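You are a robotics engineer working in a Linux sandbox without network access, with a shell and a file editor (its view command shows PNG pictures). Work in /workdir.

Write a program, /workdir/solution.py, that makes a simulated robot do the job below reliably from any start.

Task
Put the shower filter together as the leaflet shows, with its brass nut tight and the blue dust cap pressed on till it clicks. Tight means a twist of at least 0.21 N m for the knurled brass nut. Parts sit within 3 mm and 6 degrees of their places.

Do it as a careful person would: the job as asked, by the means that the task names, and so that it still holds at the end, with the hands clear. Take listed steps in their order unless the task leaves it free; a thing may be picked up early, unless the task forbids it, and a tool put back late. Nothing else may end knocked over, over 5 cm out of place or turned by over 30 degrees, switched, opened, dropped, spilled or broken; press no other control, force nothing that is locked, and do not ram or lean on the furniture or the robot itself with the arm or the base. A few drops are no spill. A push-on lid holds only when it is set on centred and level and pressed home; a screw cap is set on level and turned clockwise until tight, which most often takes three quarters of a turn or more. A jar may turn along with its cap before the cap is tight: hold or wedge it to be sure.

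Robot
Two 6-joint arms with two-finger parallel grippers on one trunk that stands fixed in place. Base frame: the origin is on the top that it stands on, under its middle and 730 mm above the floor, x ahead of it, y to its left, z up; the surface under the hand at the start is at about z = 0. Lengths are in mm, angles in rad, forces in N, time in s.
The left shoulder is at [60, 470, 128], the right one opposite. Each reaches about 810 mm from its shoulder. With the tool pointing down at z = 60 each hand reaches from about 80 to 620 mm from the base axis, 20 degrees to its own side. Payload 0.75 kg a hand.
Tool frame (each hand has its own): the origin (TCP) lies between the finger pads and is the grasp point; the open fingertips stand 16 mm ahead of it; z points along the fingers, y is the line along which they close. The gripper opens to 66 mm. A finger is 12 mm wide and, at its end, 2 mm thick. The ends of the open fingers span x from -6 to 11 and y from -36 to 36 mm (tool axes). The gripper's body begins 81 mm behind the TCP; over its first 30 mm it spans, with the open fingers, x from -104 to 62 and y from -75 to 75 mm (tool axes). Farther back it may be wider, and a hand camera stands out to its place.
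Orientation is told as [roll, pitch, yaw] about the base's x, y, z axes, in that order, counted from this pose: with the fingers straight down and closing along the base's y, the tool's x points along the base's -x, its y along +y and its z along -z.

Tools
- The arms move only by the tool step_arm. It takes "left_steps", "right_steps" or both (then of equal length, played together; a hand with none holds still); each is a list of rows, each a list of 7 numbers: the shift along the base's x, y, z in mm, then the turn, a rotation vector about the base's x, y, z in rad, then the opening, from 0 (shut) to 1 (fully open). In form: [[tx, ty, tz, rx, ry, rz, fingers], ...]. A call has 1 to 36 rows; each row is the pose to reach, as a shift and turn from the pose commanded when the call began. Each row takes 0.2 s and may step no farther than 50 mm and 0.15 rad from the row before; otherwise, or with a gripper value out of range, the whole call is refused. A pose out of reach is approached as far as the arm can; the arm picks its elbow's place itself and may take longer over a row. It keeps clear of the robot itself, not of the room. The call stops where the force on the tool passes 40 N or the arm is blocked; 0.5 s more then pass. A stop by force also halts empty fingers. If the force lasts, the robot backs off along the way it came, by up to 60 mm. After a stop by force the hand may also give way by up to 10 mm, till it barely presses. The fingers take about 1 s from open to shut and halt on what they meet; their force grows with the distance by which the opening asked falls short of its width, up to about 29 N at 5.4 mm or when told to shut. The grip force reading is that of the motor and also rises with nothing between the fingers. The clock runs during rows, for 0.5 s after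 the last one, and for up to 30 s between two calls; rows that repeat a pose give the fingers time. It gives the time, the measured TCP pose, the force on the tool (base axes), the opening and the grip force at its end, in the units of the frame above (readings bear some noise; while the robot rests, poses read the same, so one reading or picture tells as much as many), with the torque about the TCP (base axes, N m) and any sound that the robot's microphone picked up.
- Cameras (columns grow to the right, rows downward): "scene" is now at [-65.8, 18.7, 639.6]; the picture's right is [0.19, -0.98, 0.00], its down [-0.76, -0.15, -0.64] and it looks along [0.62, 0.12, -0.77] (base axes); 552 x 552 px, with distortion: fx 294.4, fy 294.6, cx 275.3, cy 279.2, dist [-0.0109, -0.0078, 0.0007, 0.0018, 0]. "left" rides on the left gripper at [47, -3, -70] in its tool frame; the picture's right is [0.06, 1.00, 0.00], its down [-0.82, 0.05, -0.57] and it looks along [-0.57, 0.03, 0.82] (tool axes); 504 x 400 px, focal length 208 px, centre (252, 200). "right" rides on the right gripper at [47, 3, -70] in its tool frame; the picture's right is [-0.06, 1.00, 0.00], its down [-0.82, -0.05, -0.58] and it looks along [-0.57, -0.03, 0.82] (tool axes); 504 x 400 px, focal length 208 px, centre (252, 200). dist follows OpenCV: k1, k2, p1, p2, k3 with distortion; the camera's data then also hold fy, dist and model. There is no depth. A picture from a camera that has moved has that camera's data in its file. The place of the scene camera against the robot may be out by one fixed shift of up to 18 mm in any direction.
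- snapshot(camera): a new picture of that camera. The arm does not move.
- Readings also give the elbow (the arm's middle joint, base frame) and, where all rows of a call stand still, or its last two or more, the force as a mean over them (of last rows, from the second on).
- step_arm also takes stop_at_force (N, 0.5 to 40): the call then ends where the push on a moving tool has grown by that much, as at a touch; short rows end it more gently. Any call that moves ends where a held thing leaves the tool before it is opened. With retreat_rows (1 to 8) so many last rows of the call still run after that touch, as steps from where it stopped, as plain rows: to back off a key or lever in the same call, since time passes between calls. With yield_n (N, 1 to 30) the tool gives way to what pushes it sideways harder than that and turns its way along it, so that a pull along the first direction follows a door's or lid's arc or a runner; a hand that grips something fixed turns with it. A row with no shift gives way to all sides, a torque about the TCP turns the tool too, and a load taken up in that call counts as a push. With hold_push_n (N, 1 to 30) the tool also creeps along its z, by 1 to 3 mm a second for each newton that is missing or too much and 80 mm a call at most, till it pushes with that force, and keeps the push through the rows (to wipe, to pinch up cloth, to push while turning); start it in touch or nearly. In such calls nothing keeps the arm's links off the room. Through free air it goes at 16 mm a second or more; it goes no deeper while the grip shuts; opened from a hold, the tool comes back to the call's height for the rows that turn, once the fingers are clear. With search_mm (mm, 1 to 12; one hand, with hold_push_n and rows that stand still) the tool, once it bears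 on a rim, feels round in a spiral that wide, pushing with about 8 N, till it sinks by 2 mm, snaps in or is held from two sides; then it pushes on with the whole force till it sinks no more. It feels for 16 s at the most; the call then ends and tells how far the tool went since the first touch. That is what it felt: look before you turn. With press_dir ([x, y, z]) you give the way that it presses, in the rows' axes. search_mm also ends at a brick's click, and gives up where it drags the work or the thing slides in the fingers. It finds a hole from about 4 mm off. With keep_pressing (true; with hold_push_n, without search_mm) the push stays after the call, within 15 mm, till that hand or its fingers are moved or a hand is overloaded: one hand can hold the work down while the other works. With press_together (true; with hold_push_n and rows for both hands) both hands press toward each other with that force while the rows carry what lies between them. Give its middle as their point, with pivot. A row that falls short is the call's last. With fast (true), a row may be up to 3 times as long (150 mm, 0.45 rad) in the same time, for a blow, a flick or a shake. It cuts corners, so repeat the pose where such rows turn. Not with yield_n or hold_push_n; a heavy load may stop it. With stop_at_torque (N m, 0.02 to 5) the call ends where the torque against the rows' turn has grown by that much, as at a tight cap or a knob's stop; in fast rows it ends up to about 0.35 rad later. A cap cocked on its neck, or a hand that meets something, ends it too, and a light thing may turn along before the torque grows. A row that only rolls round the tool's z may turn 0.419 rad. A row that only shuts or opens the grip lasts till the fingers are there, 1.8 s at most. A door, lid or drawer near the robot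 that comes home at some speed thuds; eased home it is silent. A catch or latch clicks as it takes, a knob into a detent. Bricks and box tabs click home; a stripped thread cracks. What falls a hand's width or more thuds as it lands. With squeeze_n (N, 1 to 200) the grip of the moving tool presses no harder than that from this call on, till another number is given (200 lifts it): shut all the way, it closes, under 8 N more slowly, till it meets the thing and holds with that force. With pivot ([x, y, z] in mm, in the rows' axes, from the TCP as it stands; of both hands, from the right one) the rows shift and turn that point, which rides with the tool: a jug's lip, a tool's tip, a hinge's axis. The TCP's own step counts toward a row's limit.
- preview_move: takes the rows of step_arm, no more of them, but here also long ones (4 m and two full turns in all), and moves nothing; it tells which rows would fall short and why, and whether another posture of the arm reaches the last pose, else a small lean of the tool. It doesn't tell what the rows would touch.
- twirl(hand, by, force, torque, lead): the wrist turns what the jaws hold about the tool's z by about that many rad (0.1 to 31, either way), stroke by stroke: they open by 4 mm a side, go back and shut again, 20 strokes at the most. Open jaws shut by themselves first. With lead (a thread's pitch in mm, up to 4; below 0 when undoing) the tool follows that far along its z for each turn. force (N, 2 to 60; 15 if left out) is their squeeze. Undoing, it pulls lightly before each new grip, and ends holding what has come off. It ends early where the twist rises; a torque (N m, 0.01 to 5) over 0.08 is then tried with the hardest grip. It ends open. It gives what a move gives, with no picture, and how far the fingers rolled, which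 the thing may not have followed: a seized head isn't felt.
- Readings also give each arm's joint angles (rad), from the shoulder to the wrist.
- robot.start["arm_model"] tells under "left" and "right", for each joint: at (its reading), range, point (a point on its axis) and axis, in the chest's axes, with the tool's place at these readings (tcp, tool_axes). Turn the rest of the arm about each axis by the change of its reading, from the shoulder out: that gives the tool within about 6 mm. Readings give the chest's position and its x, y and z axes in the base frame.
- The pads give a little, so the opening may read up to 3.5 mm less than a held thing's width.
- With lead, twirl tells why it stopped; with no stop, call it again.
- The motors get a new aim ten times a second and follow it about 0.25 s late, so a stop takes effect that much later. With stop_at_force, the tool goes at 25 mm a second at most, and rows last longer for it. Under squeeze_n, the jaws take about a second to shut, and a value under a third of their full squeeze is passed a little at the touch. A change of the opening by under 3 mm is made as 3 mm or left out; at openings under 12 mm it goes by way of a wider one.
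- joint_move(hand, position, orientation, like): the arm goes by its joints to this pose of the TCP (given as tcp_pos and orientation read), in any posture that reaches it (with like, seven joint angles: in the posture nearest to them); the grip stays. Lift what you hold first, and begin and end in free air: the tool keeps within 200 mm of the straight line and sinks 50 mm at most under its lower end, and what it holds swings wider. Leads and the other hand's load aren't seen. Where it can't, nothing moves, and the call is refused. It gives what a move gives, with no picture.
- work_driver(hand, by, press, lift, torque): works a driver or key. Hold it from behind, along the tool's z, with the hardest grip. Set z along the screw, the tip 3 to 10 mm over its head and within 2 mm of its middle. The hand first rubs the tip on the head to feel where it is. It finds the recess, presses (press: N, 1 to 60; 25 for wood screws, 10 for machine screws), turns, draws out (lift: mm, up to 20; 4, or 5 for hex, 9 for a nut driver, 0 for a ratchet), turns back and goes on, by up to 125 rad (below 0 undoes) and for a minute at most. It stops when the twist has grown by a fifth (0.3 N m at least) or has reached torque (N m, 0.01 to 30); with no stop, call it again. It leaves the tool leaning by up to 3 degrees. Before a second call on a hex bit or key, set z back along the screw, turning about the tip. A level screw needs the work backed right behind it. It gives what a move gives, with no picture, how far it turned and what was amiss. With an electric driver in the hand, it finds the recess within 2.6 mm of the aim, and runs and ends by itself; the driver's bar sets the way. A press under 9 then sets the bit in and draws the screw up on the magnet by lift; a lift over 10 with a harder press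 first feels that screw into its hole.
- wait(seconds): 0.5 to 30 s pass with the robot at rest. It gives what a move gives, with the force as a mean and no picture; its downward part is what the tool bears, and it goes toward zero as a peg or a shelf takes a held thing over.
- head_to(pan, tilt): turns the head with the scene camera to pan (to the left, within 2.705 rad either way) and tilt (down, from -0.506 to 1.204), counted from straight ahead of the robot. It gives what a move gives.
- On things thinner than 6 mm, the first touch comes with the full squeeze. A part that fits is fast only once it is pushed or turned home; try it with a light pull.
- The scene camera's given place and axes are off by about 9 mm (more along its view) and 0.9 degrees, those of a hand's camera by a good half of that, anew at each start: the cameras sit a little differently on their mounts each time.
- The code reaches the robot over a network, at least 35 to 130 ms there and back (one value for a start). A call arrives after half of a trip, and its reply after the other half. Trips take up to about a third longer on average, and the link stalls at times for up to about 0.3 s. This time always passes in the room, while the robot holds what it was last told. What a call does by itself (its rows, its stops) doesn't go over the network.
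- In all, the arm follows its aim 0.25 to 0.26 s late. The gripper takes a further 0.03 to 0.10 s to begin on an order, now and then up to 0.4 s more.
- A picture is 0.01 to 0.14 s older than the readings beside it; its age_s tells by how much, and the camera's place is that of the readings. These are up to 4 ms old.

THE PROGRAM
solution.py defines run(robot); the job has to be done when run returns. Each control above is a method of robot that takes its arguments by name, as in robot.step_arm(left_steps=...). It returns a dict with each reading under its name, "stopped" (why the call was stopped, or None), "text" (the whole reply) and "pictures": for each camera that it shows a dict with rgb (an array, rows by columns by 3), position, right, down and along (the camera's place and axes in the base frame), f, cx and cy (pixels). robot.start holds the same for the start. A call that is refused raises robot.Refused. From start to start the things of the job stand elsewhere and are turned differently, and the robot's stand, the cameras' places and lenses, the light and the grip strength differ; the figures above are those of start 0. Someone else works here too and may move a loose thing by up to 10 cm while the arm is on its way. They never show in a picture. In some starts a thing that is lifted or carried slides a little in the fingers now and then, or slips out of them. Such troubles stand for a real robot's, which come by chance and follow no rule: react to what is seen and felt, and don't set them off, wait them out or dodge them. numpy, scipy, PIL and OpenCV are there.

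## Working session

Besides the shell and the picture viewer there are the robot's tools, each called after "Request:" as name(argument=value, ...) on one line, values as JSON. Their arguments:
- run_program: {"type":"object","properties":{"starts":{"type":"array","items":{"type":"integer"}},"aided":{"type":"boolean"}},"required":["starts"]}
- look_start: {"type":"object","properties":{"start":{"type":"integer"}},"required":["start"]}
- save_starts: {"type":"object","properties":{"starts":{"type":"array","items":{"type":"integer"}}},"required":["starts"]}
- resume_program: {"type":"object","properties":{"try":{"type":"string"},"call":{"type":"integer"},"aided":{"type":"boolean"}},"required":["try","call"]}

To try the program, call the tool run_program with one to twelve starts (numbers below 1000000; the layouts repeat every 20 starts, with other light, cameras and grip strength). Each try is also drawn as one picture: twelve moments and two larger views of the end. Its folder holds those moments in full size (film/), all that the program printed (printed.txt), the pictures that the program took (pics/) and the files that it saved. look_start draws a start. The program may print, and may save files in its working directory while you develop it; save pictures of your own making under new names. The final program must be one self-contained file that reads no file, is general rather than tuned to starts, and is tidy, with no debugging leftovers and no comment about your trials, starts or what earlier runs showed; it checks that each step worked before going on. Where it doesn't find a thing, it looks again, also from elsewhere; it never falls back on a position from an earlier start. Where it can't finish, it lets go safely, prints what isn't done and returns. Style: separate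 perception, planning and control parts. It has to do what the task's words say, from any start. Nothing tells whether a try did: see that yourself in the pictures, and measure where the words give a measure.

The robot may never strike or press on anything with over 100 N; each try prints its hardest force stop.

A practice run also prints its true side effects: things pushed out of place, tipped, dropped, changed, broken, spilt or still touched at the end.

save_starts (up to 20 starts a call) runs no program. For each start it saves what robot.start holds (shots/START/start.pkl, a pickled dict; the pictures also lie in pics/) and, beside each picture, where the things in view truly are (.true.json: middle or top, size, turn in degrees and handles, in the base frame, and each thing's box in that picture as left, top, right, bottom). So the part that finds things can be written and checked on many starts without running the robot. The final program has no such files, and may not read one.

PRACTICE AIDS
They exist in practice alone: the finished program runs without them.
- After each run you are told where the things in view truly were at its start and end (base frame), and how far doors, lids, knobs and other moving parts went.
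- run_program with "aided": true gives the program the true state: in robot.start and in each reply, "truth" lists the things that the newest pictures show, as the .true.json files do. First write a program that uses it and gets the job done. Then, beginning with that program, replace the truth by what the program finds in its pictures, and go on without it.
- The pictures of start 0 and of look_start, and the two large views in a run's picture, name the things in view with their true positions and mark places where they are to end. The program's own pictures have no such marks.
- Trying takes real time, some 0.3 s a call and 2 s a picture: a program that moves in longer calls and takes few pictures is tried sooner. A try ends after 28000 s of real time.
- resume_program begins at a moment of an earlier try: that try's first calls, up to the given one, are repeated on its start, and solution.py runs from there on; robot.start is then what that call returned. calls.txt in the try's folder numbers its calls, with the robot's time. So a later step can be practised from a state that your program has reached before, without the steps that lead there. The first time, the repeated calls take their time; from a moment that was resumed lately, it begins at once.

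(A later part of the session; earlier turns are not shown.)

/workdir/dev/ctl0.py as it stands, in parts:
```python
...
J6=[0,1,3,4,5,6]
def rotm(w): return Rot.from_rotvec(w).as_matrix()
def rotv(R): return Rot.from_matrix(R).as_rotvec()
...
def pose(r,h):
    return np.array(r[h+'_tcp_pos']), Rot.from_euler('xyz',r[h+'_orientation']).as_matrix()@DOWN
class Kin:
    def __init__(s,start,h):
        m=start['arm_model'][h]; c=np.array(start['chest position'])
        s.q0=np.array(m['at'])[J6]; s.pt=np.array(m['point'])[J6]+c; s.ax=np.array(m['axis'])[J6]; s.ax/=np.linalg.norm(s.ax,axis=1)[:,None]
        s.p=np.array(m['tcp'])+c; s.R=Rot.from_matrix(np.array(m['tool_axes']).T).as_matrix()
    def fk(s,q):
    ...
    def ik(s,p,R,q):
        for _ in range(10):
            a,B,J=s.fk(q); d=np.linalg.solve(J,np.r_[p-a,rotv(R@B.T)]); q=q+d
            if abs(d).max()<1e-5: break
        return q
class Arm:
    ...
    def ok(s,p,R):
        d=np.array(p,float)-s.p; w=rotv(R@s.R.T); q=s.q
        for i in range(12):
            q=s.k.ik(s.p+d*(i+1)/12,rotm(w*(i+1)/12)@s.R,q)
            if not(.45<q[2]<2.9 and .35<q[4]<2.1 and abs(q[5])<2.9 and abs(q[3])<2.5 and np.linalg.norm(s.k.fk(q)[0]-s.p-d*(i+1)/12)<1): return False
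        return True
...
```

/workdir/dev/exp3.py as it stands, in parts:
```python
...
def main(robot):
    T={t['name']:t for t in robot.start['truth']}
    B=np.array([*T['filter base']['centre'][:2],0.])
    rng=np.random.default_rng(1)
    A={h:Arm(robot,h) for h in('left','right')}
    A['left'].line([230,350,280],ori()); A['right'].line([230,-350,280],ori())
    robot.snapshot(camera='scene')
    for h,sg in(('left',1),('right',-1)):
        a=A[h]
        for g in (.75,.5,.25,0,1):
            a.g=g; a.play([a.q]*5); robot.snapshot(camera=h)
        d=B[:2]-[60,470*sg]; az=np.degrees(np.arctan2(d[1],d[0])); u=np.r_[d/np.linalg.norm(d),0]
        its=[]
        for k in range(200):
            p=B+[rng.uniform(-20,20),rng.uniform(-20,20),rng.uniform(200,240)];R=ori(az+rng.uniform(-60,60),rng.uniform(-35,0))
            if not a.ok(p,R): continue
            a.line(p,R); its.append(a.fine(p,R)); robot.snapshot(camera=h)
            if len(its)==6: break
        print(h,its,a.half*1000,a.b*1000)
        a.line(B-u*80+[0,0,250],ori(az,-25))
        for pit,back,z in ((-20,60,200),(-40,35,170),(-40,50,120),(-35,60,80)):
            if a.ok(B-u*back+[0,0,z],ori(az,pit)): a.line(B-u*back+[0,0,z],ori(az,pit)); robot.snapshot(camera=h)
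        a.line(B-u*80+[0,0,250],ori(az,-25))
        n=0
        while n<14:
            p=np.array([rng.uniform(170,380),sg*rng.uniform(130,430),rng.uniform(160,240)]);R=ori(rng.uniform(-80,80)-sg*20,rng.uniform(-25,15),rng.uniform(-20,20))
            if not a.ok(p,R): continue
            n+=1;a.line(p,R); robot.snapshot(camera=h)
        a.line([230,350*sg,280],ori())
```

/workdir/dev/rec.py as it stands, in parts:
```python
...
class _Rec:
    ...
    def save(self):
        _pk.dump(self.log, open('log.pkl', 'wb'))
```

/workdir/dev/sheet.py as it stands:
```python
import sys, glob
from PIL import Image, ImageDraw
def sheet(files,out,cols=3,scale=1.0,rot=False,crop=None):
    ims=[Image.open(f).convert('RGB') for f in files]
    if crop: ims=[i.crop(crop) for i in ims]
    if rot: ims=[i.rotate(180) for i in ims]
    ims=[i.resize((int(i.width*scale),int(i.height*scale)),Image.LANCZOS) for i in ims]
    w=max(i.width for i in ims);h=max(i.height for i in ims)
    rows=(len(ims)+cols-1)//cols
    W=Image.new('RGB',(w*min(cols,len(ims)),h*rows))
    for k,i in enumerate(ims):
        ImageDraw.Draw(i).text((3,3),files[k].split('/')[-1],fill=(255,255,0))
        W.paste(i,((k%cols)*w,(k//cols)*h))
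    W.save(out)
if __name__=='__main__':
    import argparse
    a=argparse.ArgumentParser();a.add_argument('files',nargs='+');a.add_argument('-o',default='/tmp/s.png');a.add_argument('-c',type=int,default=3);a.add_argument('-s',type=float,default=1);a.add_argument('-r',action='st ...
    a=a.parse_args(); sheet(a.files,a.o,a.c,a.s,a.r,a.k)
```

View /tmp/a.png

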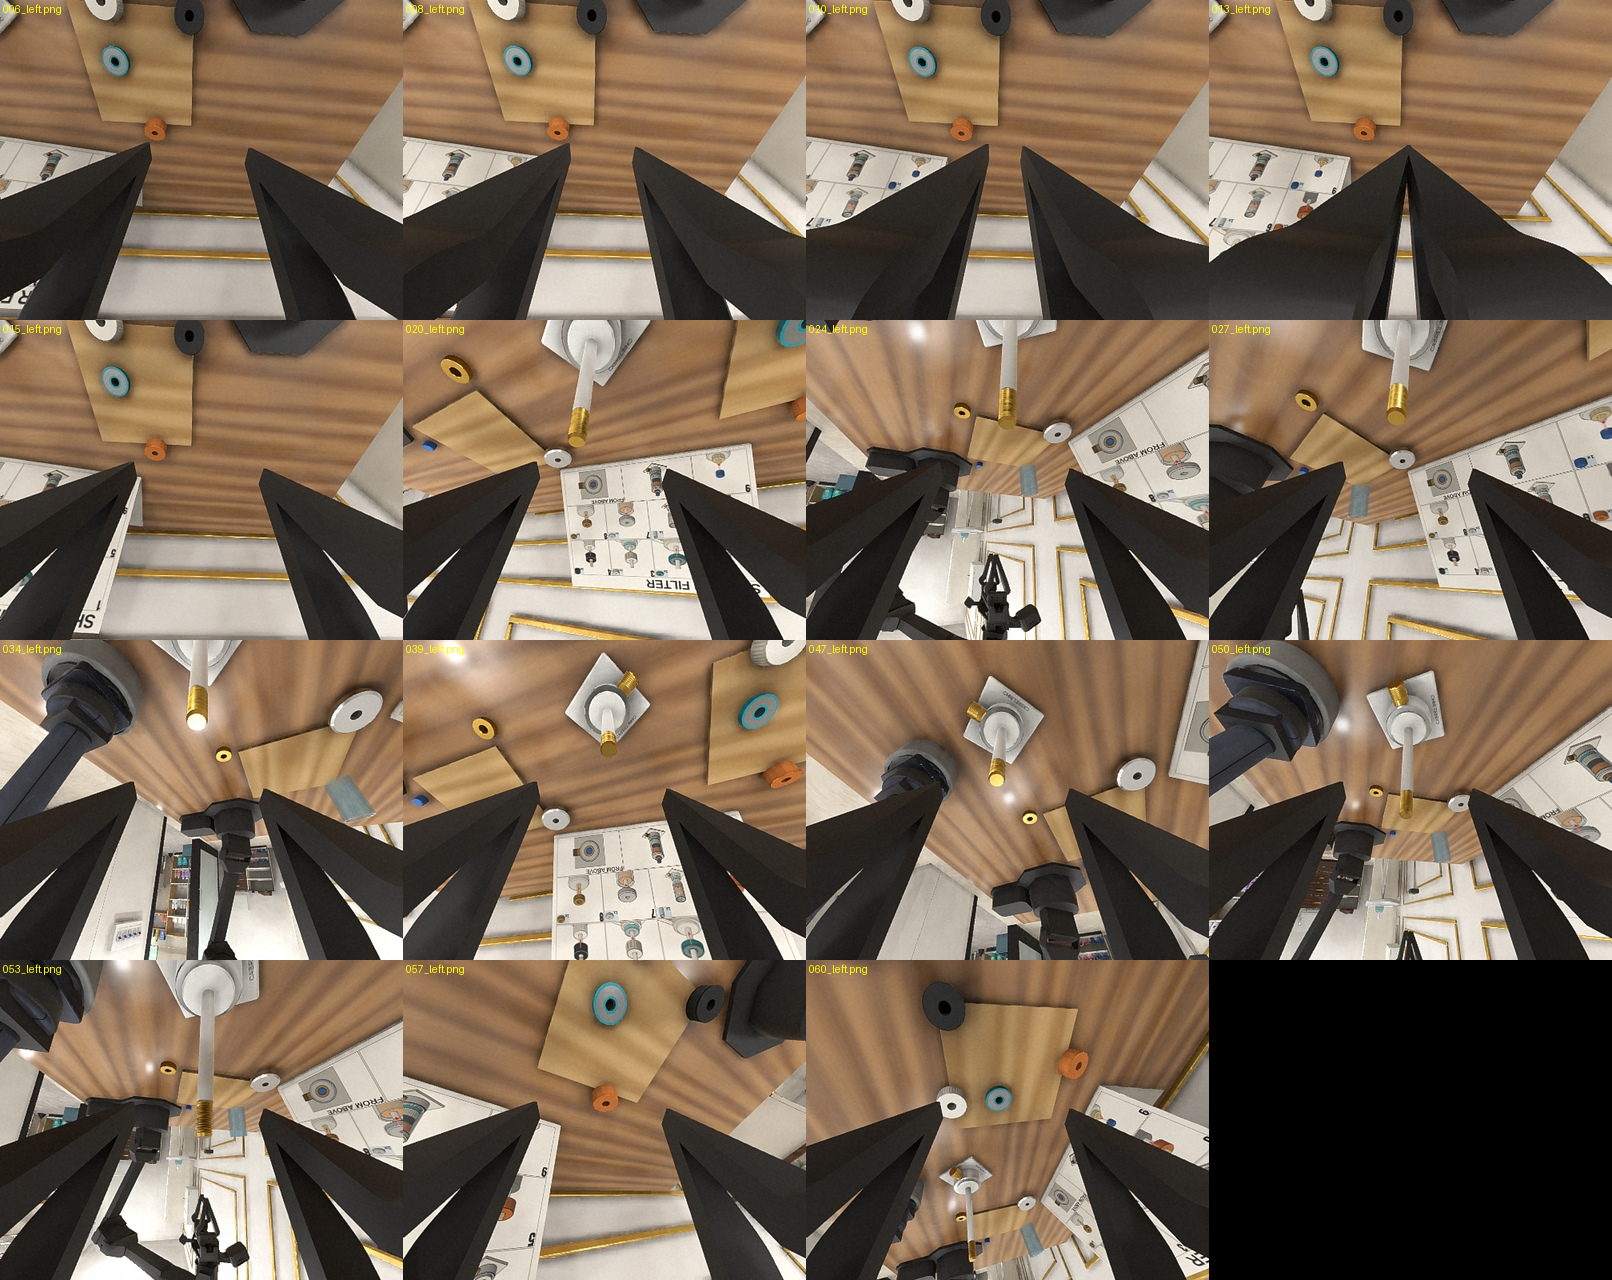

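```bash
cd /workdir; ls runs/005_start15/pics/*png | xargs -n1 basename | tr '\n' ' '; python3 dev/sheet.py $(ls runs/005_start15/pics/*left.png | sed -n '13,16p') $(ls runs/005_start15/pics/*right.png | sed -n '13,16p') -c 4 -s 2 -k 150 0 350 300 -r -o /tmp/a.png
```

```text
000_left.png 000_right.png 000_scene.png 004_scene.png 006_left.png 008_left.png 010_left.png 013_left.png 015_left.png 021_left.png 026_left.png 031_left.png 037_left.png 043_left.png 049_left.png 053_left.png 055_left.png 058_left.png 061_left.png 064_left.png 067_left.png 069_left.png 071_left.png 074_left.png 076_left.png 079_left.png 081_left.png 084_left.png 086_left.png 089_left.png 091_left.png 094_left.png 097_right.png 100_right.png 102_right.png 104_right.png 106_right.png 118_right.png 123_right.png 129_right.png 135_right.png 141_right.png 148_right.png 151_right.png 153_right.png 157_right.png 159_right.png 161_right.png 163_right.png 166_right.png 168_right.png 170_right.png 173_right.png 175_right.png 177_right.png 179_right.png 182_right.png 184_right.png 186_right.png 
```

View /tmp/a.png

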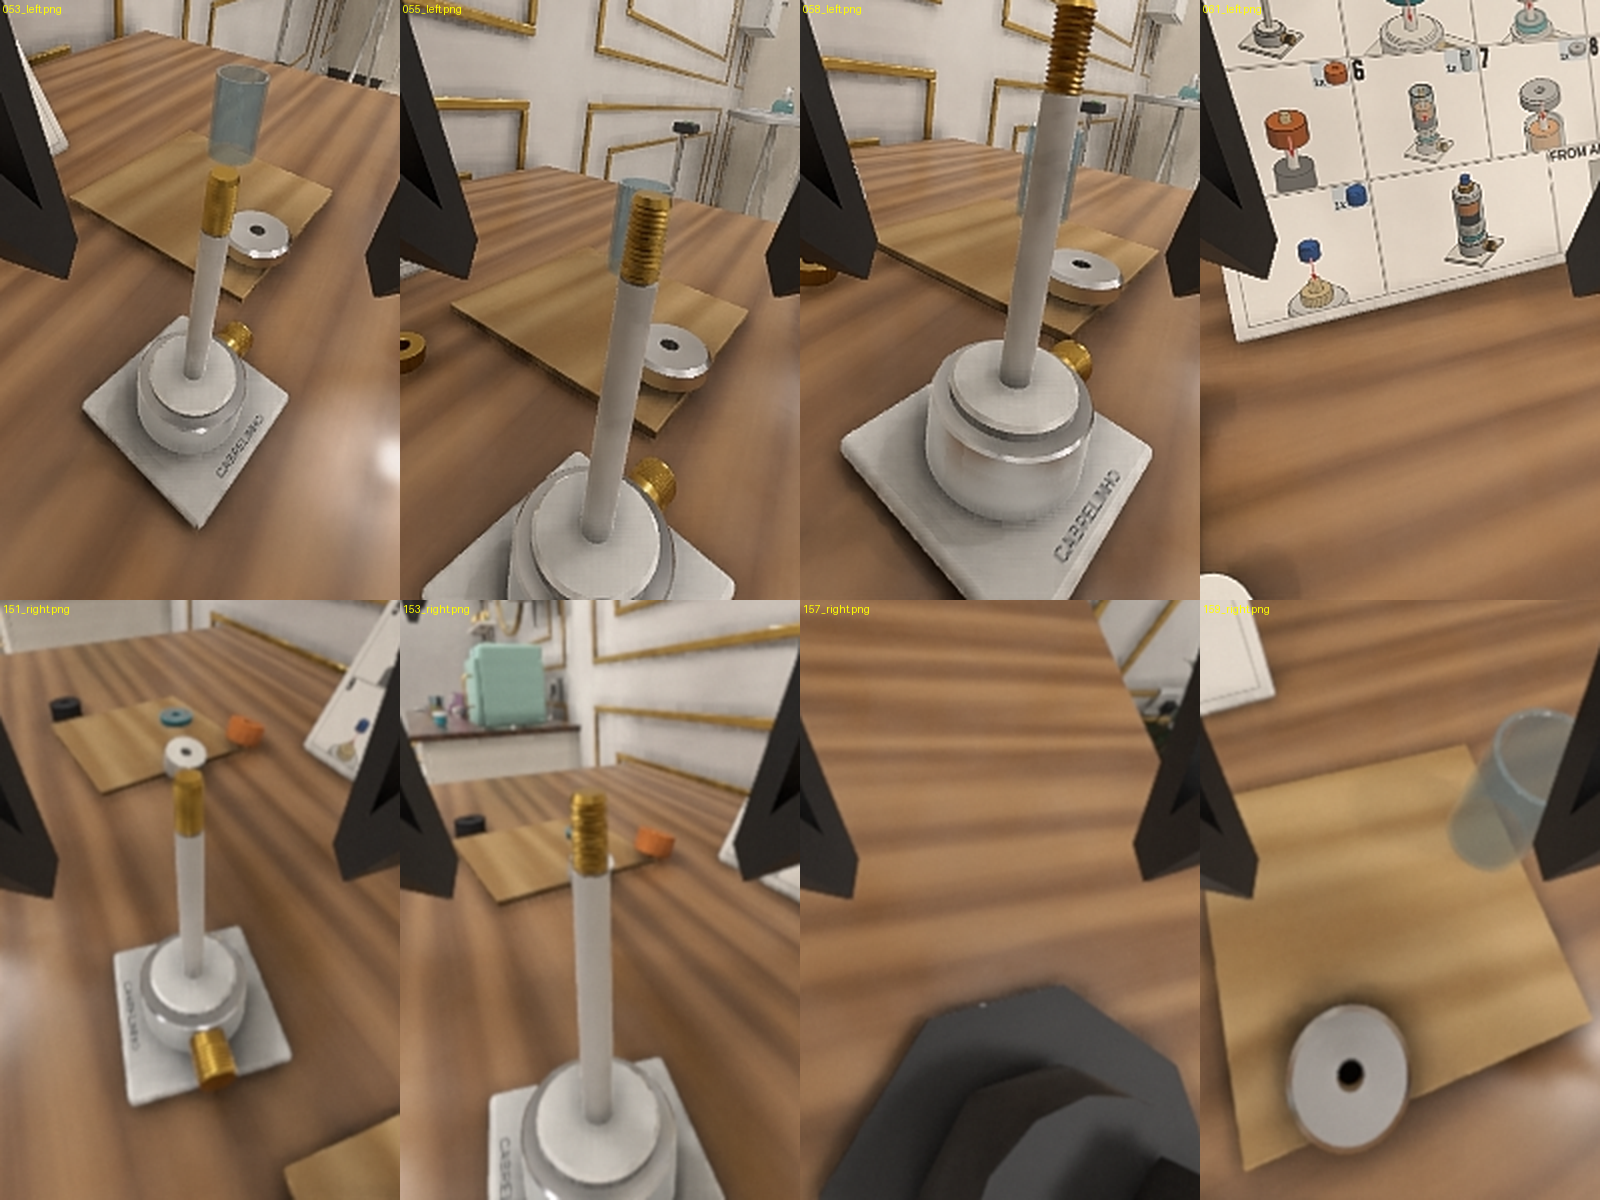

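```bash
cd /workdir; cat > dev/ba0.py <<'E'
import sys; sys.path.insert(0,'/workdir/dev')
from ctl0 import *
import pickle, cv2
G=dict(pl=44,plz=6,br=29,bz=34,br2=27.5,bz2=36,sr=23.5,sz=42,pr=6,pz=140,tr=5.8,tz=164.5,tr2=4.5,tz2=166,
  dr=22,dh=10,dr2=19.5,dr3=9,dhole=6.5,wr=21.5,wh=24,whole=6.5,kr=21.5,kh=24,khole=6.5,orr=21.5,oh=24,ohole=6.5,
  cr=29,cz=16,cr2=26,ch=19,chole=6.5,cz0=5,nr=15,nh=12,nhole=6.3,ar=10,az=14,ar2=9,ah=15,vr=28,vh=94,vr2=25,bo=95,boz=8,zero=0)
SH={'filter base':dict(rims=[('br','bz'),('br2','bz2'),('sr','sz'),('tr2','tz2'),('tr','tz'),('pr','pz')],walls=[('pr','sz','pz'),('tr','pz','tz'),('br','plz','bz')],sq=[('pl','plz'),('pl','zero')],sol=[('pl','zero','plz',1),('br','zero','bz',0),('br2','zero','bz2',0),('sr','zero','sz',0),('pr','zero','pz',0),('tr','zero','tz',0),('tr2','zero','tz2',0)]),
'sieve disc':dict(rims=[('dr','dh'),('dr','zero'),('dr2','dh'),('dr3','dh'),('dhole','dh')],walls=[('dr','zero','dh')],sol=[('dr','zero','dh',0)]),
'white felt cartridge':dict(rims=[('wr','wh'),('wr','zero'),('whole','wh')],walls=[('wr','zero','wh')],sol=[('wr','zero','wh',0)]),
'black carbon cartridge':dict(rims=[('kr','kh'),('kr','zero'),('khole','kh')],walls=[('kr','zero','kh')],sol=[('kr','zero','kh',0)]),
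'orange mineral cartridge':dict(rims=[('orr','oh'),('orr','zero'),('ohole','oh')],walls=[('orr','zero','oh')],sol=[('orr','zero','oh',0)]),
'chrome filter top':dict(rims=[('cr','cz'),('cr2','ch'),('chole','ch'),('cr','cz0')],walls=[('cr','cz0','cz')],sol=[('cr','cz0','cz',0),('cr2','zero','ch',0)]),
'knurled brass nut':dict(rims=[('nr','nh'),('nr','zero'),('nhole','nh')],walls=[('nr','zero','nh')],sol=[('nr','zero','nh',0)]),
'blue dust cap':dict(rims=[('ar','az'),('ar2','ah'),('ar','zero')],walls=[('ar','zero','az')],sol=[('ar','zero','az',0),('ar2','zero','ah',0)]),
'clear filter sleeve':dict(rims=[('vr','vh'),('vr2','vh'),('vr','zero')],walls=[('vr','zero','vh')],sol=[('vr','zero','vh',0)]),
'housing board':dict(sq=[('bo','boz'),('bo','zero')],sol=[('bo','zero','boz',1)])}
SH['cartridge board']=SH['housing board']
GK=list(G)
def hidden(P,c,sol,eps=.3):
    D=c-P; out=np.zeros(len(P),bool)
    with np.errstate(all='ignore'):
      for r,z0,z1,sq in sol:
        r=r-eps; a=(z0+eps-P[:,2])/D[:,2]; b=(z1-eps-P[:,2])/D[:,2]; lo=np.maximum(np.minimum(a,b),0); hi=np.minimum(np.maximum(a,b),1)
        if sq:
            for k in(0,1):
                a=(-r-P[:,k])/D[:,k];b=(r-P[:,k])/D[:,k]; lo=np.maximum(lo,np.minimum(a,b));hi=np.minimum(hi,np.maximum(a,b))
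        else:
            A=(D[:,:2]**2).sum(1);B=(P[:,:2]*D[:,:2]).sum(1);C=(P[:,:2]**2).sum(1)-r*r; s=np.sqrt(B*B-A*C)
            lo=np.maximum(lo,(-B-s)/A);hi=np.minimum(hi,(-B+s)/A)
        out|=lo<hi
    return out
def samples(sh,c,f):
    """points, tangents, radial dir, index of r, z params"""
    out=[]; step=3*np.linalg.norm(c)/f
    for rk,zk in sh.get('rims',[]):
        r,z=G[rk],G[zk]; n=max(10,int(2*np.pi*r/(3*np.linalg.norm(c-[0,0,z])/f))); a=np.arange(n)*2*np.pi/n; e=np.c_[np.cos(a),np.sin(a),0*a]
        out.append((e*r+[0,0,z],np.c_[-e[:,1],e[:,0],0*a],e,np.full(n,GK.index(rk)),np.full(n,GK.index(zk))))
    for rk,z0,z1 in sh.get('walls',[]):
        r=G[rk];d=np.hypot(*c[:2])
        if d<r*1.05: continue
        n=max(1,int((G[z1]-G[z0])/step)); z=G[z0]+(np.arange(n)+.5)/n*(G[z1]-G[z0])
        for s in(-1,1):
            a=np.arctan2(c[1],c[0])+s*np.arccos(r/d); e=np.tile([np.cos(a),np.sin(a),0],(n,1))
            out.append((e*r+z[:,None]*[0,0,1],np.tile([0,0,1.],(n,1)),e,np.full(n,GK.index(rk)),np.full(n,GK.index('zero'))))
    for rk,zk in sh.get('sq',[]):
        r,z=G[rk],G[zk];n=int(2*r/step/1.5)+2;t=np.linspace(-.88,.88,n)*r
        for k in range(4):
            e=np.array([np.cos(k*np.pi/2),np.sin(k*np.pi/2),0]);T=np.array([-e[1],e[0],0])
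            facing=e@c>r
            if zk=='zero' and not facing: continue
            if zk!='zero' and facing and rk=='pl': continue
            out.append((e*r+t[:,None]*T+[0,0,z],np.tile(T,(n,1)),np.tile(e,(n,1)),np.full(n,GK.index(rk)),np.full(n,GK.index(zk))))
    return [np.concatenate(x) for x in zip(*out)]
class Pic:
    def __init__(s,p):
        s.rgb=p['rgb'];s.R0=Rot.from_matrix(np.c_[p['right'],p['down'],p['along']]).as_matrix();s.p0=np.array(p['position'],float);s.R=s.R0.copy();s.p=s.p0.copy();s.f=p['f'];s.c=np.array([p['cx'],p['cy']])-.5
        s.im=cv2.GaussianBlur(s.rgb.astype(np.float32),(0,0),.6)
        dark=(cv2.blur(s.rgb,(3,3)).max(2)<55).astype(np.uint8); dark=cv2.morphologyEx(dark,cv2.MORPH_OPEN,np.ones((3,3)))
        n,l=cv2.connectedComponents(dark); keep=set(l[-1])|set(l[200:,0])|set(l[200:,-1]); keep.discard(0)
        s.mask=cv2.dilate(np.isin(l,list(keep)).astype(np.uint8),np.ones((11,11)))>0
    def proj(s,X):
        Y=(X-s.p)@s.R; return Y[:,:2]/Y[:,2:]*s.f+s.c,Y[:,2]
def feats(pic,things):
    res=[]
    for k,t in enumerate(things):
        if t.get('skip'): continue
        c=(pic.p-t['p'])@t['R']; P,T,E,ri,zi=samples(SH[t['name']],c,pic.f); X=P@t['R'].T+t['p']
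        uv,z=pic.proj(X); ok=(z>20)&(z<600)&(uv>5).all(1)&(uv<[498,394]).all(1)
        if ok.sum()<5: continue
        ok[ok]&=~pic.mask[uv[ok,1].astype(int),uv[ok,0].astype(int)]
        for o in things:
            ok&=~hidden((X-o['p'])@o['R'],(pic.p-o['p'])@o['R'],[(G[a],G[b],G[c_],q) for a,b,c_,q in SH[o['name']]['sol']],-6 if o.get('skip') else .3)
        if ok.sum()<5: continue
        X=X[ok];uv=uv[ok];d=pic.proj(X+T[ok]@t['R'].T*.01)[0]-uv;d/=np.linalg.norm(d,axis=1)[:,None]
        res.append((np.full(len(X),k),X,uv,np.c_[-d[:,1],d[:,0]],E[ok]@t['R'].T,ri[ok],zi[ok]))
    return [np.concatenate(x) for x in zip(*res)] if res else None
def profile(im,uv,n,off):
    t=np.c_[-n[:,1],n[:,0]]; acc=0
    for a in(-1,0,1):
        q=(uv[:,None]+off[None,:,None]*n[:,None]+a*t[:,None]).astype(np.float32)
        acc=acc+cv2.remap(im,q[...,0],q[...,1],cv2.INTER_CUBIC,borderMode=cv2.BORDER_REPLICATE)
    return acc/3
def edges(pic,uv,n,rng):
    off=np.arange(-rng-1,rng+1.01,.5); pr=profile(pic.im,uv,n,off); g=np.linalg.norm(pr[:,2:]-pr[:,:-2],axis=2); off=off[1:-1]
    pk=(g[:,1:-1]>=g[:,:-2])&(g[:,1:-1]>=g[:,2:]); sc=pk*np.sqrt(g[:,1:-1])*np.exp(-.5*(off[1:-1]/(rng*.6))**2)
    j=sc.argmax(1)+1;i=np.arange(len(j));a,b,c=g[i,j-1],g[i,j],g[i,j+1]
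    d=off[j]+.25*(a-c)/np.minimum(a-2*b+c,-1e-6)
    return d,np.where(sc.max(1)>0,b,0)
def coarse(pic,things,R=32):
    gx=cv2.Sobel(cv2.GaussianBlur(pic.im,(0,0),1),cv2.CV_32F,1,0)/8;gy=cv2.Sobel(cv2.GaussianBlur(pic.im,(0,0),1),cv2.CV_32F,0,1)/8
    Gs=[np.minimum(np.linalg.norm(gx*np.cos(a)+gy*np.sin(a),axis=2),12)*~pic.mask for a in np.arange(8)*np.pi/8]
    Gs=np.array([g-.7*Gs[(i+4)%8] for i,g in enumerate(Gs)])
    F=feats(pic,things)
    if F is None: return
    X,n=F[1],F[3]; b=np.round(np.arctan2(n[:,1],n[:,0])/np.pi*8).astype(int)%8
    rng=np.random.default_rng(0); best=(-1,);pop=rng.normal(size=(3000,6))*[.04,.04,.04,5,5,5]
    for it in range(6):
        Rs=rotm(pop[:,:3])@pic.R; Y=np.einsum('knj,kji->kni',X[None,::2]-(pic.p+pop[:,None,3:]),Rs); uv=np.round(Y[...,:2]/Y[...,2:]*pic.f+pic.c).astype(int)
        sc=Gs[b[::2],uv[...,1].clip(0,399),uv[...,0].clip(0,503)].mean(1); top=pop[np.argsort(-sc)[:30]]
        pop=np.r_[top,np.repeat(top,30,0)+rng.normal(size=(900,6))*np.array([.01,.01,.01,3,3,3])*.7**it]
    pic.R=rotm(top[0,:3])@pic.R;pic.p=pic.p+top[0,3:]
def load(run):
    L=pickle.load(open(run+'/log.pkl','rb')); S=L[0][2]; things=[]
    for t in S['truth']:
        if t['name'] not in SH: continue
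        p=np.array([*t['centre'][:2],t['foot_top_z'][0]]);R=rotm([0,0,np.radians(t['yaw'])])
        if t['name']=='filter base': p=p-R@[3,0,0]
        things.append(dict(name=t['name'],p=p,p0=p.copy(),R=R,skip=t['tilt']!=0))
    pics=[];last=S
    for n,kw,r in L:
        if r is None: continue
        if 'left_tcp_pos' in r: last=r
        for c,p in r['pictures'].items():
            if c!='scene': q=Pic(p);q.h=c;q.r=last;pics.append(q)
    return S,things,pics
def draw(pic,things,s=2):
    im=cv2.resize(pic.rgb,None,fx=s,fy=s,interpolation=cv2.INTER_CUBIC);F=feats(pic,things)
    if F:
        for u in F[2]: cv2.circle(im,tuple(np.round((u+.5)*s-.5).astype(int)),0,(255,0,255),-1)
    return im
def solve(sets,geo,rng,fix=('zero','bo','boz','tz2','vh','ah','ch')):
    import scipy.sparse as sp, scipy.sparse.linalg as sl
    ng=len(GK); base=ng; Js=[];rs=[];idx=[]
    for things,pics in sets: idx.append((base,base+3*len(things))); base+=3*len(things)+6*len(pics)
    H=np.zeros((base,base));gr=np.zeros(base);stat=[]
    for (things,pics),(it,ip) in zip(sets,idx):
        for k,t in enumerate(things):
            i=it+3*k; H[i,i]+=1/.3**2;H[i+1,i+1]+=1/.3**2;H[i+2,i+2]+=1/.01**2; gr[i:i+2]+=(t['p0']-t['p'])[:2]/.3**2
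        for k,pic in enumerate(pics):
            i=ip+6*k; w=1/np.array([15,15,15,.08,.08,.08])**2; H[i:i+6,i:i+6]+=np.diag(w); gr[i:i+6]+=w*np.r_[pic.p0-pic.p,rotv(pic.R0@pic.R.T)]
            F=feats(pic,things); pic.n=0
            if F is None: continue
            tk,X,uv,n,E,ri,zi=F; d,st=edges(pic,uv,n,rng)
            Y=(X-pic.p)@pic.R; g=np.c_[n,-(n*Y[:,:2]).sum(1)/Y[:,2]]*pic.f/Y[:,2:]@pic.R.T
            J=np.zeros((len(X),ng+3*len(things)+6));a=np.arange(len(X))
            if geo: J[a,ri]+=(g*E).sum(1);J[a,zi]+=g[:,2]
            J[a,ng+3*tk]=g[:,0];J[a,ng+3*tk+1]=g[:,1]
            sq=np.array(['sq' in SH[t['name']] for t in things])[tk]&np.isin(ri,[GK.index('pl'),GK.index('bo')])
            J[a,ng+3*tk+2]=np.cross(X-np.array([t['p'] for t in things])[tk],g)[:,2]*sq
            J[:,-6:]=-np.c_[g,np.cross(X-pic.p,g)]
            for f in fix: J[:,GK.index(f)]=0
            w=np.clip(st/10,0,1)**2/(1+(d/(rng*.2))**2)**2/.5**2
            cols=np.r_[np.arange(ng),it+np.arange(3*len(things)),i+np.arange(6)]
            Hh=(J.T*w)@J; H[np.ix_(cols,cols)]+=Hh;gr[cols]+=J.T@(w*d); pic.H=Hh[-6:,-6:]
            pic.n=((abs(d)<.7)&(st>4)).sum();pic.frac=pic.n/len(d); stat.append(np.c_[ri,zi,d,st])
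    H[:ng,:ng]+=np.eye(ng)
    x=np.linalg.solve(H,gr)
    for k,v in zip(GK,x): G[k]+=v
    for (things,pics),(it,ip) in zip(sets,idx):
        for k,t in enumerate(things): t['p']=t['p']+[*x[it+3*k:it+3*k+2],0];t['R']=rotm([0,0,x[it+3*k+2]])@t['R']
        for k,p in enumerate(pics): p.p=p.p+x[ip+6*k:ip+6*k+3];p.R=rotm(x[ip+6*k+3:ip+6*k+6])@p.R
    return np.concatenate(stat)
if __name__=='__main__':
    D=[load('/workdir/runs/'+r) for r in('002_start0' ,'005_start3','005_start15')[1:]]
    for S,things,pics in D:
        for p in pics: coarse(p,things)
    sets=[d[1:] for d in D]
    for rng in(4,4,3,3): solve(sets,0,rng)
    for rng in(4,3,3,3,3,2,2,2,2,2,2,2): st=solve(sets,1,rng)
    print({k:round(float(v),2) for k,v in G.items()})
    for S,things,pics in D: print([(p.n,round(p.frac,2)) for p in pics if p.n])
    for S,things,pics in D:
        for p in pics: p.im=None
    pickle.dump((G,D),open('/tmp/ba.pkl','wb'))
    from PIL import Image
    S,things,pics=D[1]
    ims=[draw(p,things)[:600,200:800] for p in (pics[7],pics[13],pics[14],pics[15],pics[20],pics[42])]
    Image.fromarray(np.vstack([np.hstack(ims[:3]),np.hstack(ims[3:])])).save('/tmp/a.png')
E
time python3 dev/ba0.py | sed 's/np.int64//g;s/np.float64//g;s/[()]//g'
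```

```text
{'pl': 43.95, 'plz': 7.85, 'br': 29.09, 'bz': 34.5, 'br2': 28.86, 'bz2': 34.86, 'sr': 23.59, 'sz': 38.03, 'pr': 6.15, 'pz': 141.09, 'tr': 5.97, 'tz': 164.24, 'tr2': 5.0, 'tz2': 166.0, 'dr': 22.04, 'dh': 10.27, 'dr2': 18.95, 'dr3': 9.43, 'dhole': 6.3, 'wr': 21.57, 'wh': 24.27, 'whole': 6.36, 'kr': 21.71, 'kh': 24.21, 'khole': 6.39, 'orr': 21.5, 'oh': 24.0, 'ohole': 6.5, 'cr': 29.15, 'cz': 15.71, 'cr2': 26.17, 'ch': 19.0, 'chole': 5.99, 'cz0': 5.15, 'nr': 14.97, 'nh': 11.76, 'nhole': 5.73, 'ar': 9.59, 'az': 14.31, 'ar2': 9.51, 'ah': 15.0, 'vr': 27.89, 'vh': 94.0, 'vr2': 24.1, 'bo': 95.0, 'boz': 8.0, 'zero': 0.0}
[49, 0.88, 43, 0.75, 250, 0.97, 242, 0.96, 254, 0.97, 248, 0.95, 249, 0.96, 404, 0.79, 297, 0.9, 305, 0.79, 253, 0.81, 538, 0.84, 364, 0.88, 311, 0.7, 382, 0.82, 267, 0.94, 513, 0.9, 80, 1.0, 31, 1.0, 328, 0.88, 398, 0.89, 57, 0.98, 295, 0.96, 229, 0.93, 236, 0.86, 358, 0.9, 301, 0.96, 312, 0.86, 131, 0.78, 119, 0.92, 118, 0.92, 120, 0.94, 116, 0.96, 113, 0.93, 385, 0.75, 328, 0.7, 353, 0.71, 353, 0.74, 351, 0.73, 280, 0.7, 368, 0.78, 348, 0.71, 128, 0.72, 150, 0.75, 367, 0.82, 45, 1.0, 123, 0.86, 207, 0.94, 151, 0.89, 131, 0.76, 79, 1.0, 309, 0.8, 42, 1.0, 168, 0.8, 289, 0.78, 141, 0.92]
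[379, 0.84, 336, 0.83, 238, 0.8, 246, 0.83, 240, 0.81, 170, 0.82, 234, 0.79, 472, 0.82, 433, 0.82, 429, 0.84, 379, 0.9, 527, 0.88, 520, 0.83, 472, 0.84, 489, 0.81, 491, 0.75, 93, 0.69, 263, 0.97, 220, 0.86, 154, 0.8, 229, 0.81, 371, 0.85, 211, 0.93, 160, 0.98, 191, 0.87, 276, 0.81, 232, 0.83, 226, 0.91, 294, 0.77, 212, 0.97, 261, 0.73, 254, 0.78, 228, 0.73, 233, 0.74, 284, 0.71, 263, 0.8, 283, 0.71, 214, 0.69, 296, 0.79, 306, 0.84, 300, 0.81, 397, 0.75, 290, 0.67, 72, 0.7, 332, 0.82, 295, 0.89, 292, 0.73, 292, 0.77, 95, 0.86, 322, 0.72, 226, 0.88, 416, 0.77, 316, 0.77, 323, 0.74, 377, 0.82, 268, 0.82, 460, 0.75]
real	0m31.526s
user	0m41.952s
sys	0m1.251s
```

View /tmp/a.png

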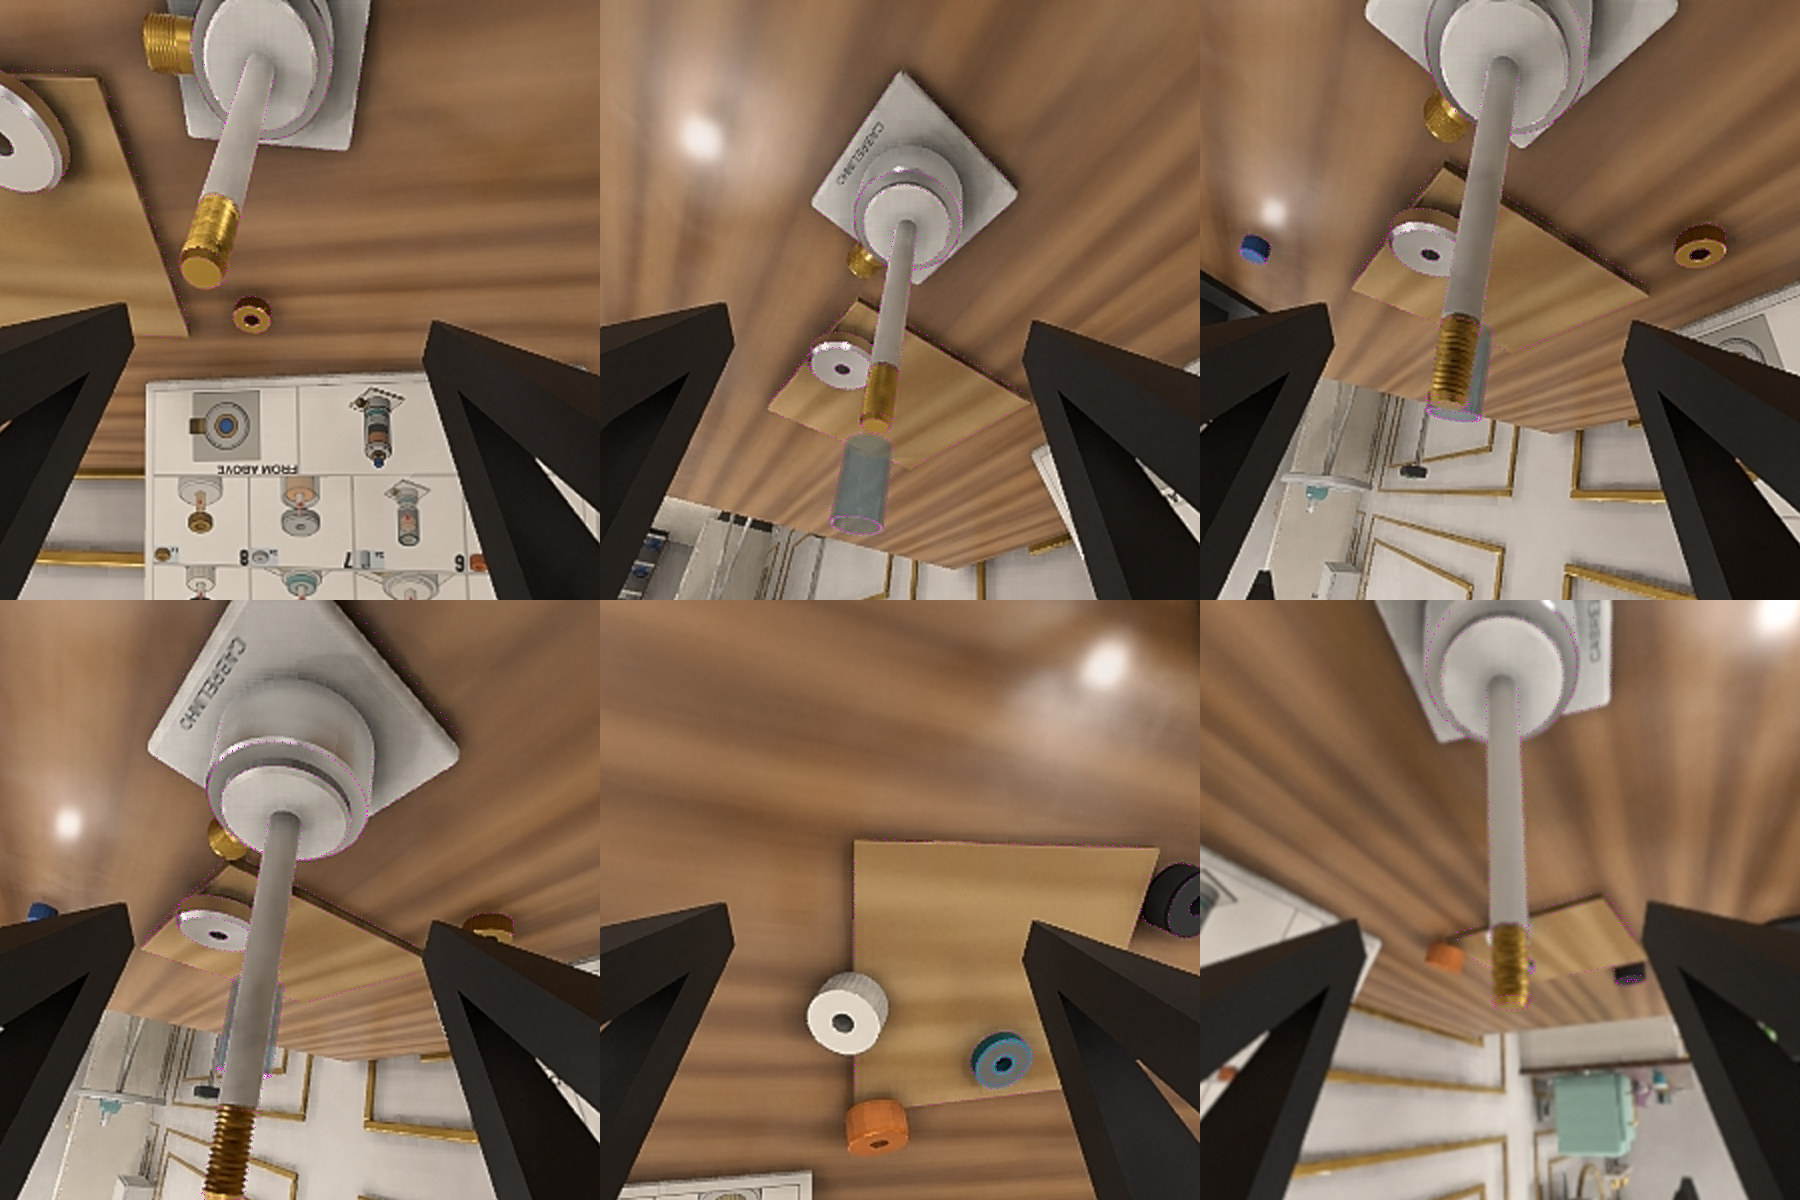

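```bash
cd /workdir
cat > /tmp/an.py <<'E'
import sys; sys.path.insert(0,'/workdir/dev')
from ba0 import *
np.set_printoptions(precision=1)
G,D=pickle.load(open('/tmp/ba.pkl','rb'))
def skew(v): return np.array([[0,-v[2],v[1]],[v[2],0,-v[0]],[-v[1],v[0],0]])
for S,things,pics in D:
  for h in('left','right'):
    K=Kin(S,h); data=[]
    for p in pics:
        if p.h!=h or p.n<120: continue
        tp,tR=pose(p.r,h); q=K.ik(tp,tR,np.array(p.r[h+'_joint angles'])[J6]); a,B,J=K.fk(q)
        Jc=J.copy(); Jc[:3]+=np.cross(J[3:].T,p.p0-a).T
        e=np.r_[p.p-p.p0,rotv(p.R@p.R0.T)]
        # gravity torques of point masses
        def tau(X,upto): return np.array([np.cross(X-K.P[i],[0,0,-1])@J[3:,i] if i<upto else 0 for i in range(6)])/1000
        tg=tau((K.P[1]+K.P[2])/2,2)*1.0+tau((K.P[2]+K.P[4])/2,3)*1.2+tau(a-B@[15,0,110],6)*1.0
        C=np.linalg.inv(p.H+np.diag(1/np.array([15,15,15,.08,.08,.08])**2))+np.diag([.15,.15,.15,.0005,.0005,.0005])**2
        data.append((q,Jc,e,tg,np.linalg.cholesky(np.linalg.inv(C)).T,p,B))
    def fit(name,cols,show=False):
        A=[];y=[]
        for q,Jc,e,tg,W,p,B in data:
            M=np.zeros((6,6));M[:3,:3]=p.R0;M[3:,3:]=p.R0/1000
            X=np.hstack([M]+[c(q,Jc/1000,tg) for c in cols]); A.append(X);y.append(e)
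        w=np.ones(len(A))
        for it in range(5):
            AA=np.vstack([d[4]@X*k for d,X,k in zip(data,A,w)]);yy=np.concatenate([d[4]@e*k for d,e,k in zip(data,y,w)])
            n=AA.shape[1]; pr=np.r_[[1/10]*3,[1/10]*3,[1/60]*(n-6)]
            x=np.linalg.lstsq(np.vstack([AA,np.diag(pr)]),np.r_[yy,np.zeros(n)],rcond=None)[0]
            res=np.array([e-X@x for X,e in zip(A,y)]); chi=np.array([np.linalg.norm(d[4]@r) for d,r in zip(data,res)]); w=1/np.sqrt(1+(chi/6)**2)
        print(h,name,'chi',np.median(chi).round(1),'med|res|',np.median(abs(res),0)*[1,1,1,1e3,1e3,1e3],'\n    ',x[:6],x[6:12],x[12:18],x[18:])
        if show:
            for d,r,c in zip(data,res,chi): print(d[0]*57.3,(np.linalg.solve(d[1],r)*1000),c.round(1))
    off=lambda q,J,t:J
    gr=lambda q,J,t:J*t*10
    sg=lambda q,J,t:J*np.tanh(t*100)
    sc=lambda q,J,t:J*q
    print('raw',np.mean([d[2] for d in data],0)*[1,1,1,1e3,1e3,1e3],np.std([d[2] for d in data],0)*[1,1,1,1e3,1e3,1e3],len(data))
    fit('off',[off]);fit('off+grav',[off,gr]);fit('off+grav+sgn',[off,gr,sg]);fit('off+grav+scale',[off,gr,sc])
E
python3 /tmp/an.py
```

```text
raw [ -0.3   0.2 -11.2  -1.9 -13.6  -4.9] [3.7 2.5 2.3 6.9 2.7 3.1] 24
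left off chi 3.2 med|res| [0.4 0.3 0.3 1.2 1.5 1. ] 
     [  1.7 -10.5   8.7   0.5  -1.6   1. ] [  3.8  -4.1  -0.9 -11.2  -7.1   0.9] [] []
left off+grav chi 3.1 med|res| [0.4 0.3 0.3 1.  1.4 1. ] 
     [  1.7 -10.4   8.4   0.6  -1.4   0.4] [  3.8  -2.7   0.8 -11.2  -7.5   0.2] [-0.  -0.1 -0.3 -0.9 -1.8  4.7] []
left off+grav+sgn chi 3.1 med|res| [0.4 0.3 0.3 1.  1.3 1. ] 
     [  1.7 -10.4   8.4   0.6  -1.4   0.4] [  3.8  -1.3   0.1 -11.2  -7.6   0.3] [ 0.  -0.1 -0.2 -1.7 -2.3 -4.8] [-0.  -1.3  0.1  0.2  0.2  1. ]
left off+grav+scale chi 2.7 med|res| [0.4 0.3 0.3 1.1 1.3 0.8] 
     [  1.8 -10.4   8.5   1.2  -1.3   0.8] [  3.4  11.1 -18.3 -11.   -8.7   0.3] [ 0.  -2.3  3.  -4.8 -2.9  6.1] [ 0.3 19.   1.6 -3.6  1.   0.6]
raw [ -3.4  -5.3   6.3 -36.4 -47.9  60.9] [ 4.3  3.9  2.8 16.  19.6  6.3] 20
right off chi 5.8 med|res| [1.1 0.8 0.9 1.7 3.9 0.9] 
     [  4.4  -1.4 -11.4   8.1  -2.8  -5.8] [ 12.2   7.1  -6.  -49.    1.4 -45.7] [] []
right off+grav chi 5.8 med|res| [1.7 0.6 0.6 1.8 5.4 0.7] 
     [  4.1  -1.1 -12.7   8.8  -1.9  -6.1] [ 12.5  15.4 -18.2 -49.5   0.8 -44.5] [ 0.  -0.7  2.2 -7.  -7.1  0.1] []
right off+grav+sgn chi 5.4 med|res| [1.7 0.5 0.6 1.4 5.5 0.6] 
     [  4.   -1.2 -12.6   8.3  -2.2  -5.3] [ 13.1   7.7 -12.  -50.1   2.4 -44.9] [  0.   -0.7   3.3 -18.4  -5.3  -8.4] [ -0.    7.8 -12.    4.   -1.7   1.3]
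right off+grav+scale chi 3.9 med|res| [1.1 0.5 0.5 1.6 4.5 1.5] 
     [  3.9  -1.4 -12.7   9.6  -2.3  -5.1] [ 18.9   7.6 -31.1 -50.7   1.1 -43.4] [  0.    0.5   3.6 -11.6  -8.9   8.8] [-4.2 -4.6  3.1 -4.9 -0.3 -0.7]
raw [  3.2   3.9   1.9 -30.2  53.5  72. ] [ 3.   3.   1.5 16.5 16.6 10.2] 28
left off chi 9.6 med|res| [1.2 1.1 0.5 2.2 3.4 0.7] 
     [ 6.2  1.4  1.5 -4.4  4.3 -3.4] [-24.5  -0.8  -0.9  56.8  17.   42.5] [] []
left off+grav chi 9.3 med|res| [1.1 1.1 0.3 2.2 3.8 0.7] 
     [ 6.6  1.5  0.9 -3.8  4.4 -3.2] [-24.1   3.5  -0.5  57.   15.2  43.2] [ -0.   -0.3  -0.3  -6.3   1.6 -36.9] []
left off+grav+sgn chi 9.3 med|res| [1.1 1.1 0.3 2.  3.6 0.6] 
     [ 6.5  1.5  0.8 -4.3  4.3 -3.5] [-24.4   1.7  -0.4  57.4  14.8  42.7] [-0.  -0.3 -0.2 -1.1 -0.1  2.1] [ 0.   1.8 -0.4 -1.4  1.1 -5.5]
left off+grav+scale chi 6.9 med|res| [1.  0.5 0.6 2.5 3.3 0.9] 
     [ 6.2  0.6  1.5 -5.2  3.6 -3.9] [-29.2   9.   11.2  57.8  23.3  40.9] [  0.   -1.5   0.5  -4.7   2.6 -35.5] [ 3.6 -0.6 -9.9 -3.5 -3.4  0.3]
raw [ 1.8 -1.8  2.7 -5.4  2.7 20.9] [1.3 1.4 1.1 7.  6.9 3. ] 26
right off chi 3.9 med|res| [0.6 0.4 0.5 1.2 1.5 1.3] 
     [ 0.4  3.2 -2.4 -1.8 -0.7 -0.1] [ -2.6   2.8  -0.8  -0.3   6.9 -24.6] [] []
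right off+grav chi 3.7 med|res| [0.5 0.4 0.4 1.2 1.5 1.2] 
     [ 0.4  3.1 -2.3 -1.4 -0.9 -0.2] [ -2.6   2.2 -10.3  -0.2   7.  -24.6] [-0.   0.   1.9 -1.4 -1.   9.6] []
right off+grav+sgn chi 3.7 med|res| [0.5 0.4 0.4 1.2 1.6 1.2] 
     [ 0.4  3.1 -2.3 -1.3 -0.9 -0.3] [ -2.6   1.1  -5.1  -0.2   7.1 -24.6] [-0.   0.   1.9  0.  -0.5 16.1] [-0.   1.1 -5.1 -0.4 -0.2 -0.7]
right off+grav+scale chi 3.7 med|res| [0.5 0.4 0.4 1.2 1.5 1.4] 
     [ 0.5  3.  -2.2 -0.9 -1.  -0.6] [ -4.5   2.7 -14.9   0.2   8.2 -25.1] [ 0.  -0.1  2.5 -4.9 -2.4  8.4] [ 1.6  2.   0.9 -3.  -0.4  0.4]
```

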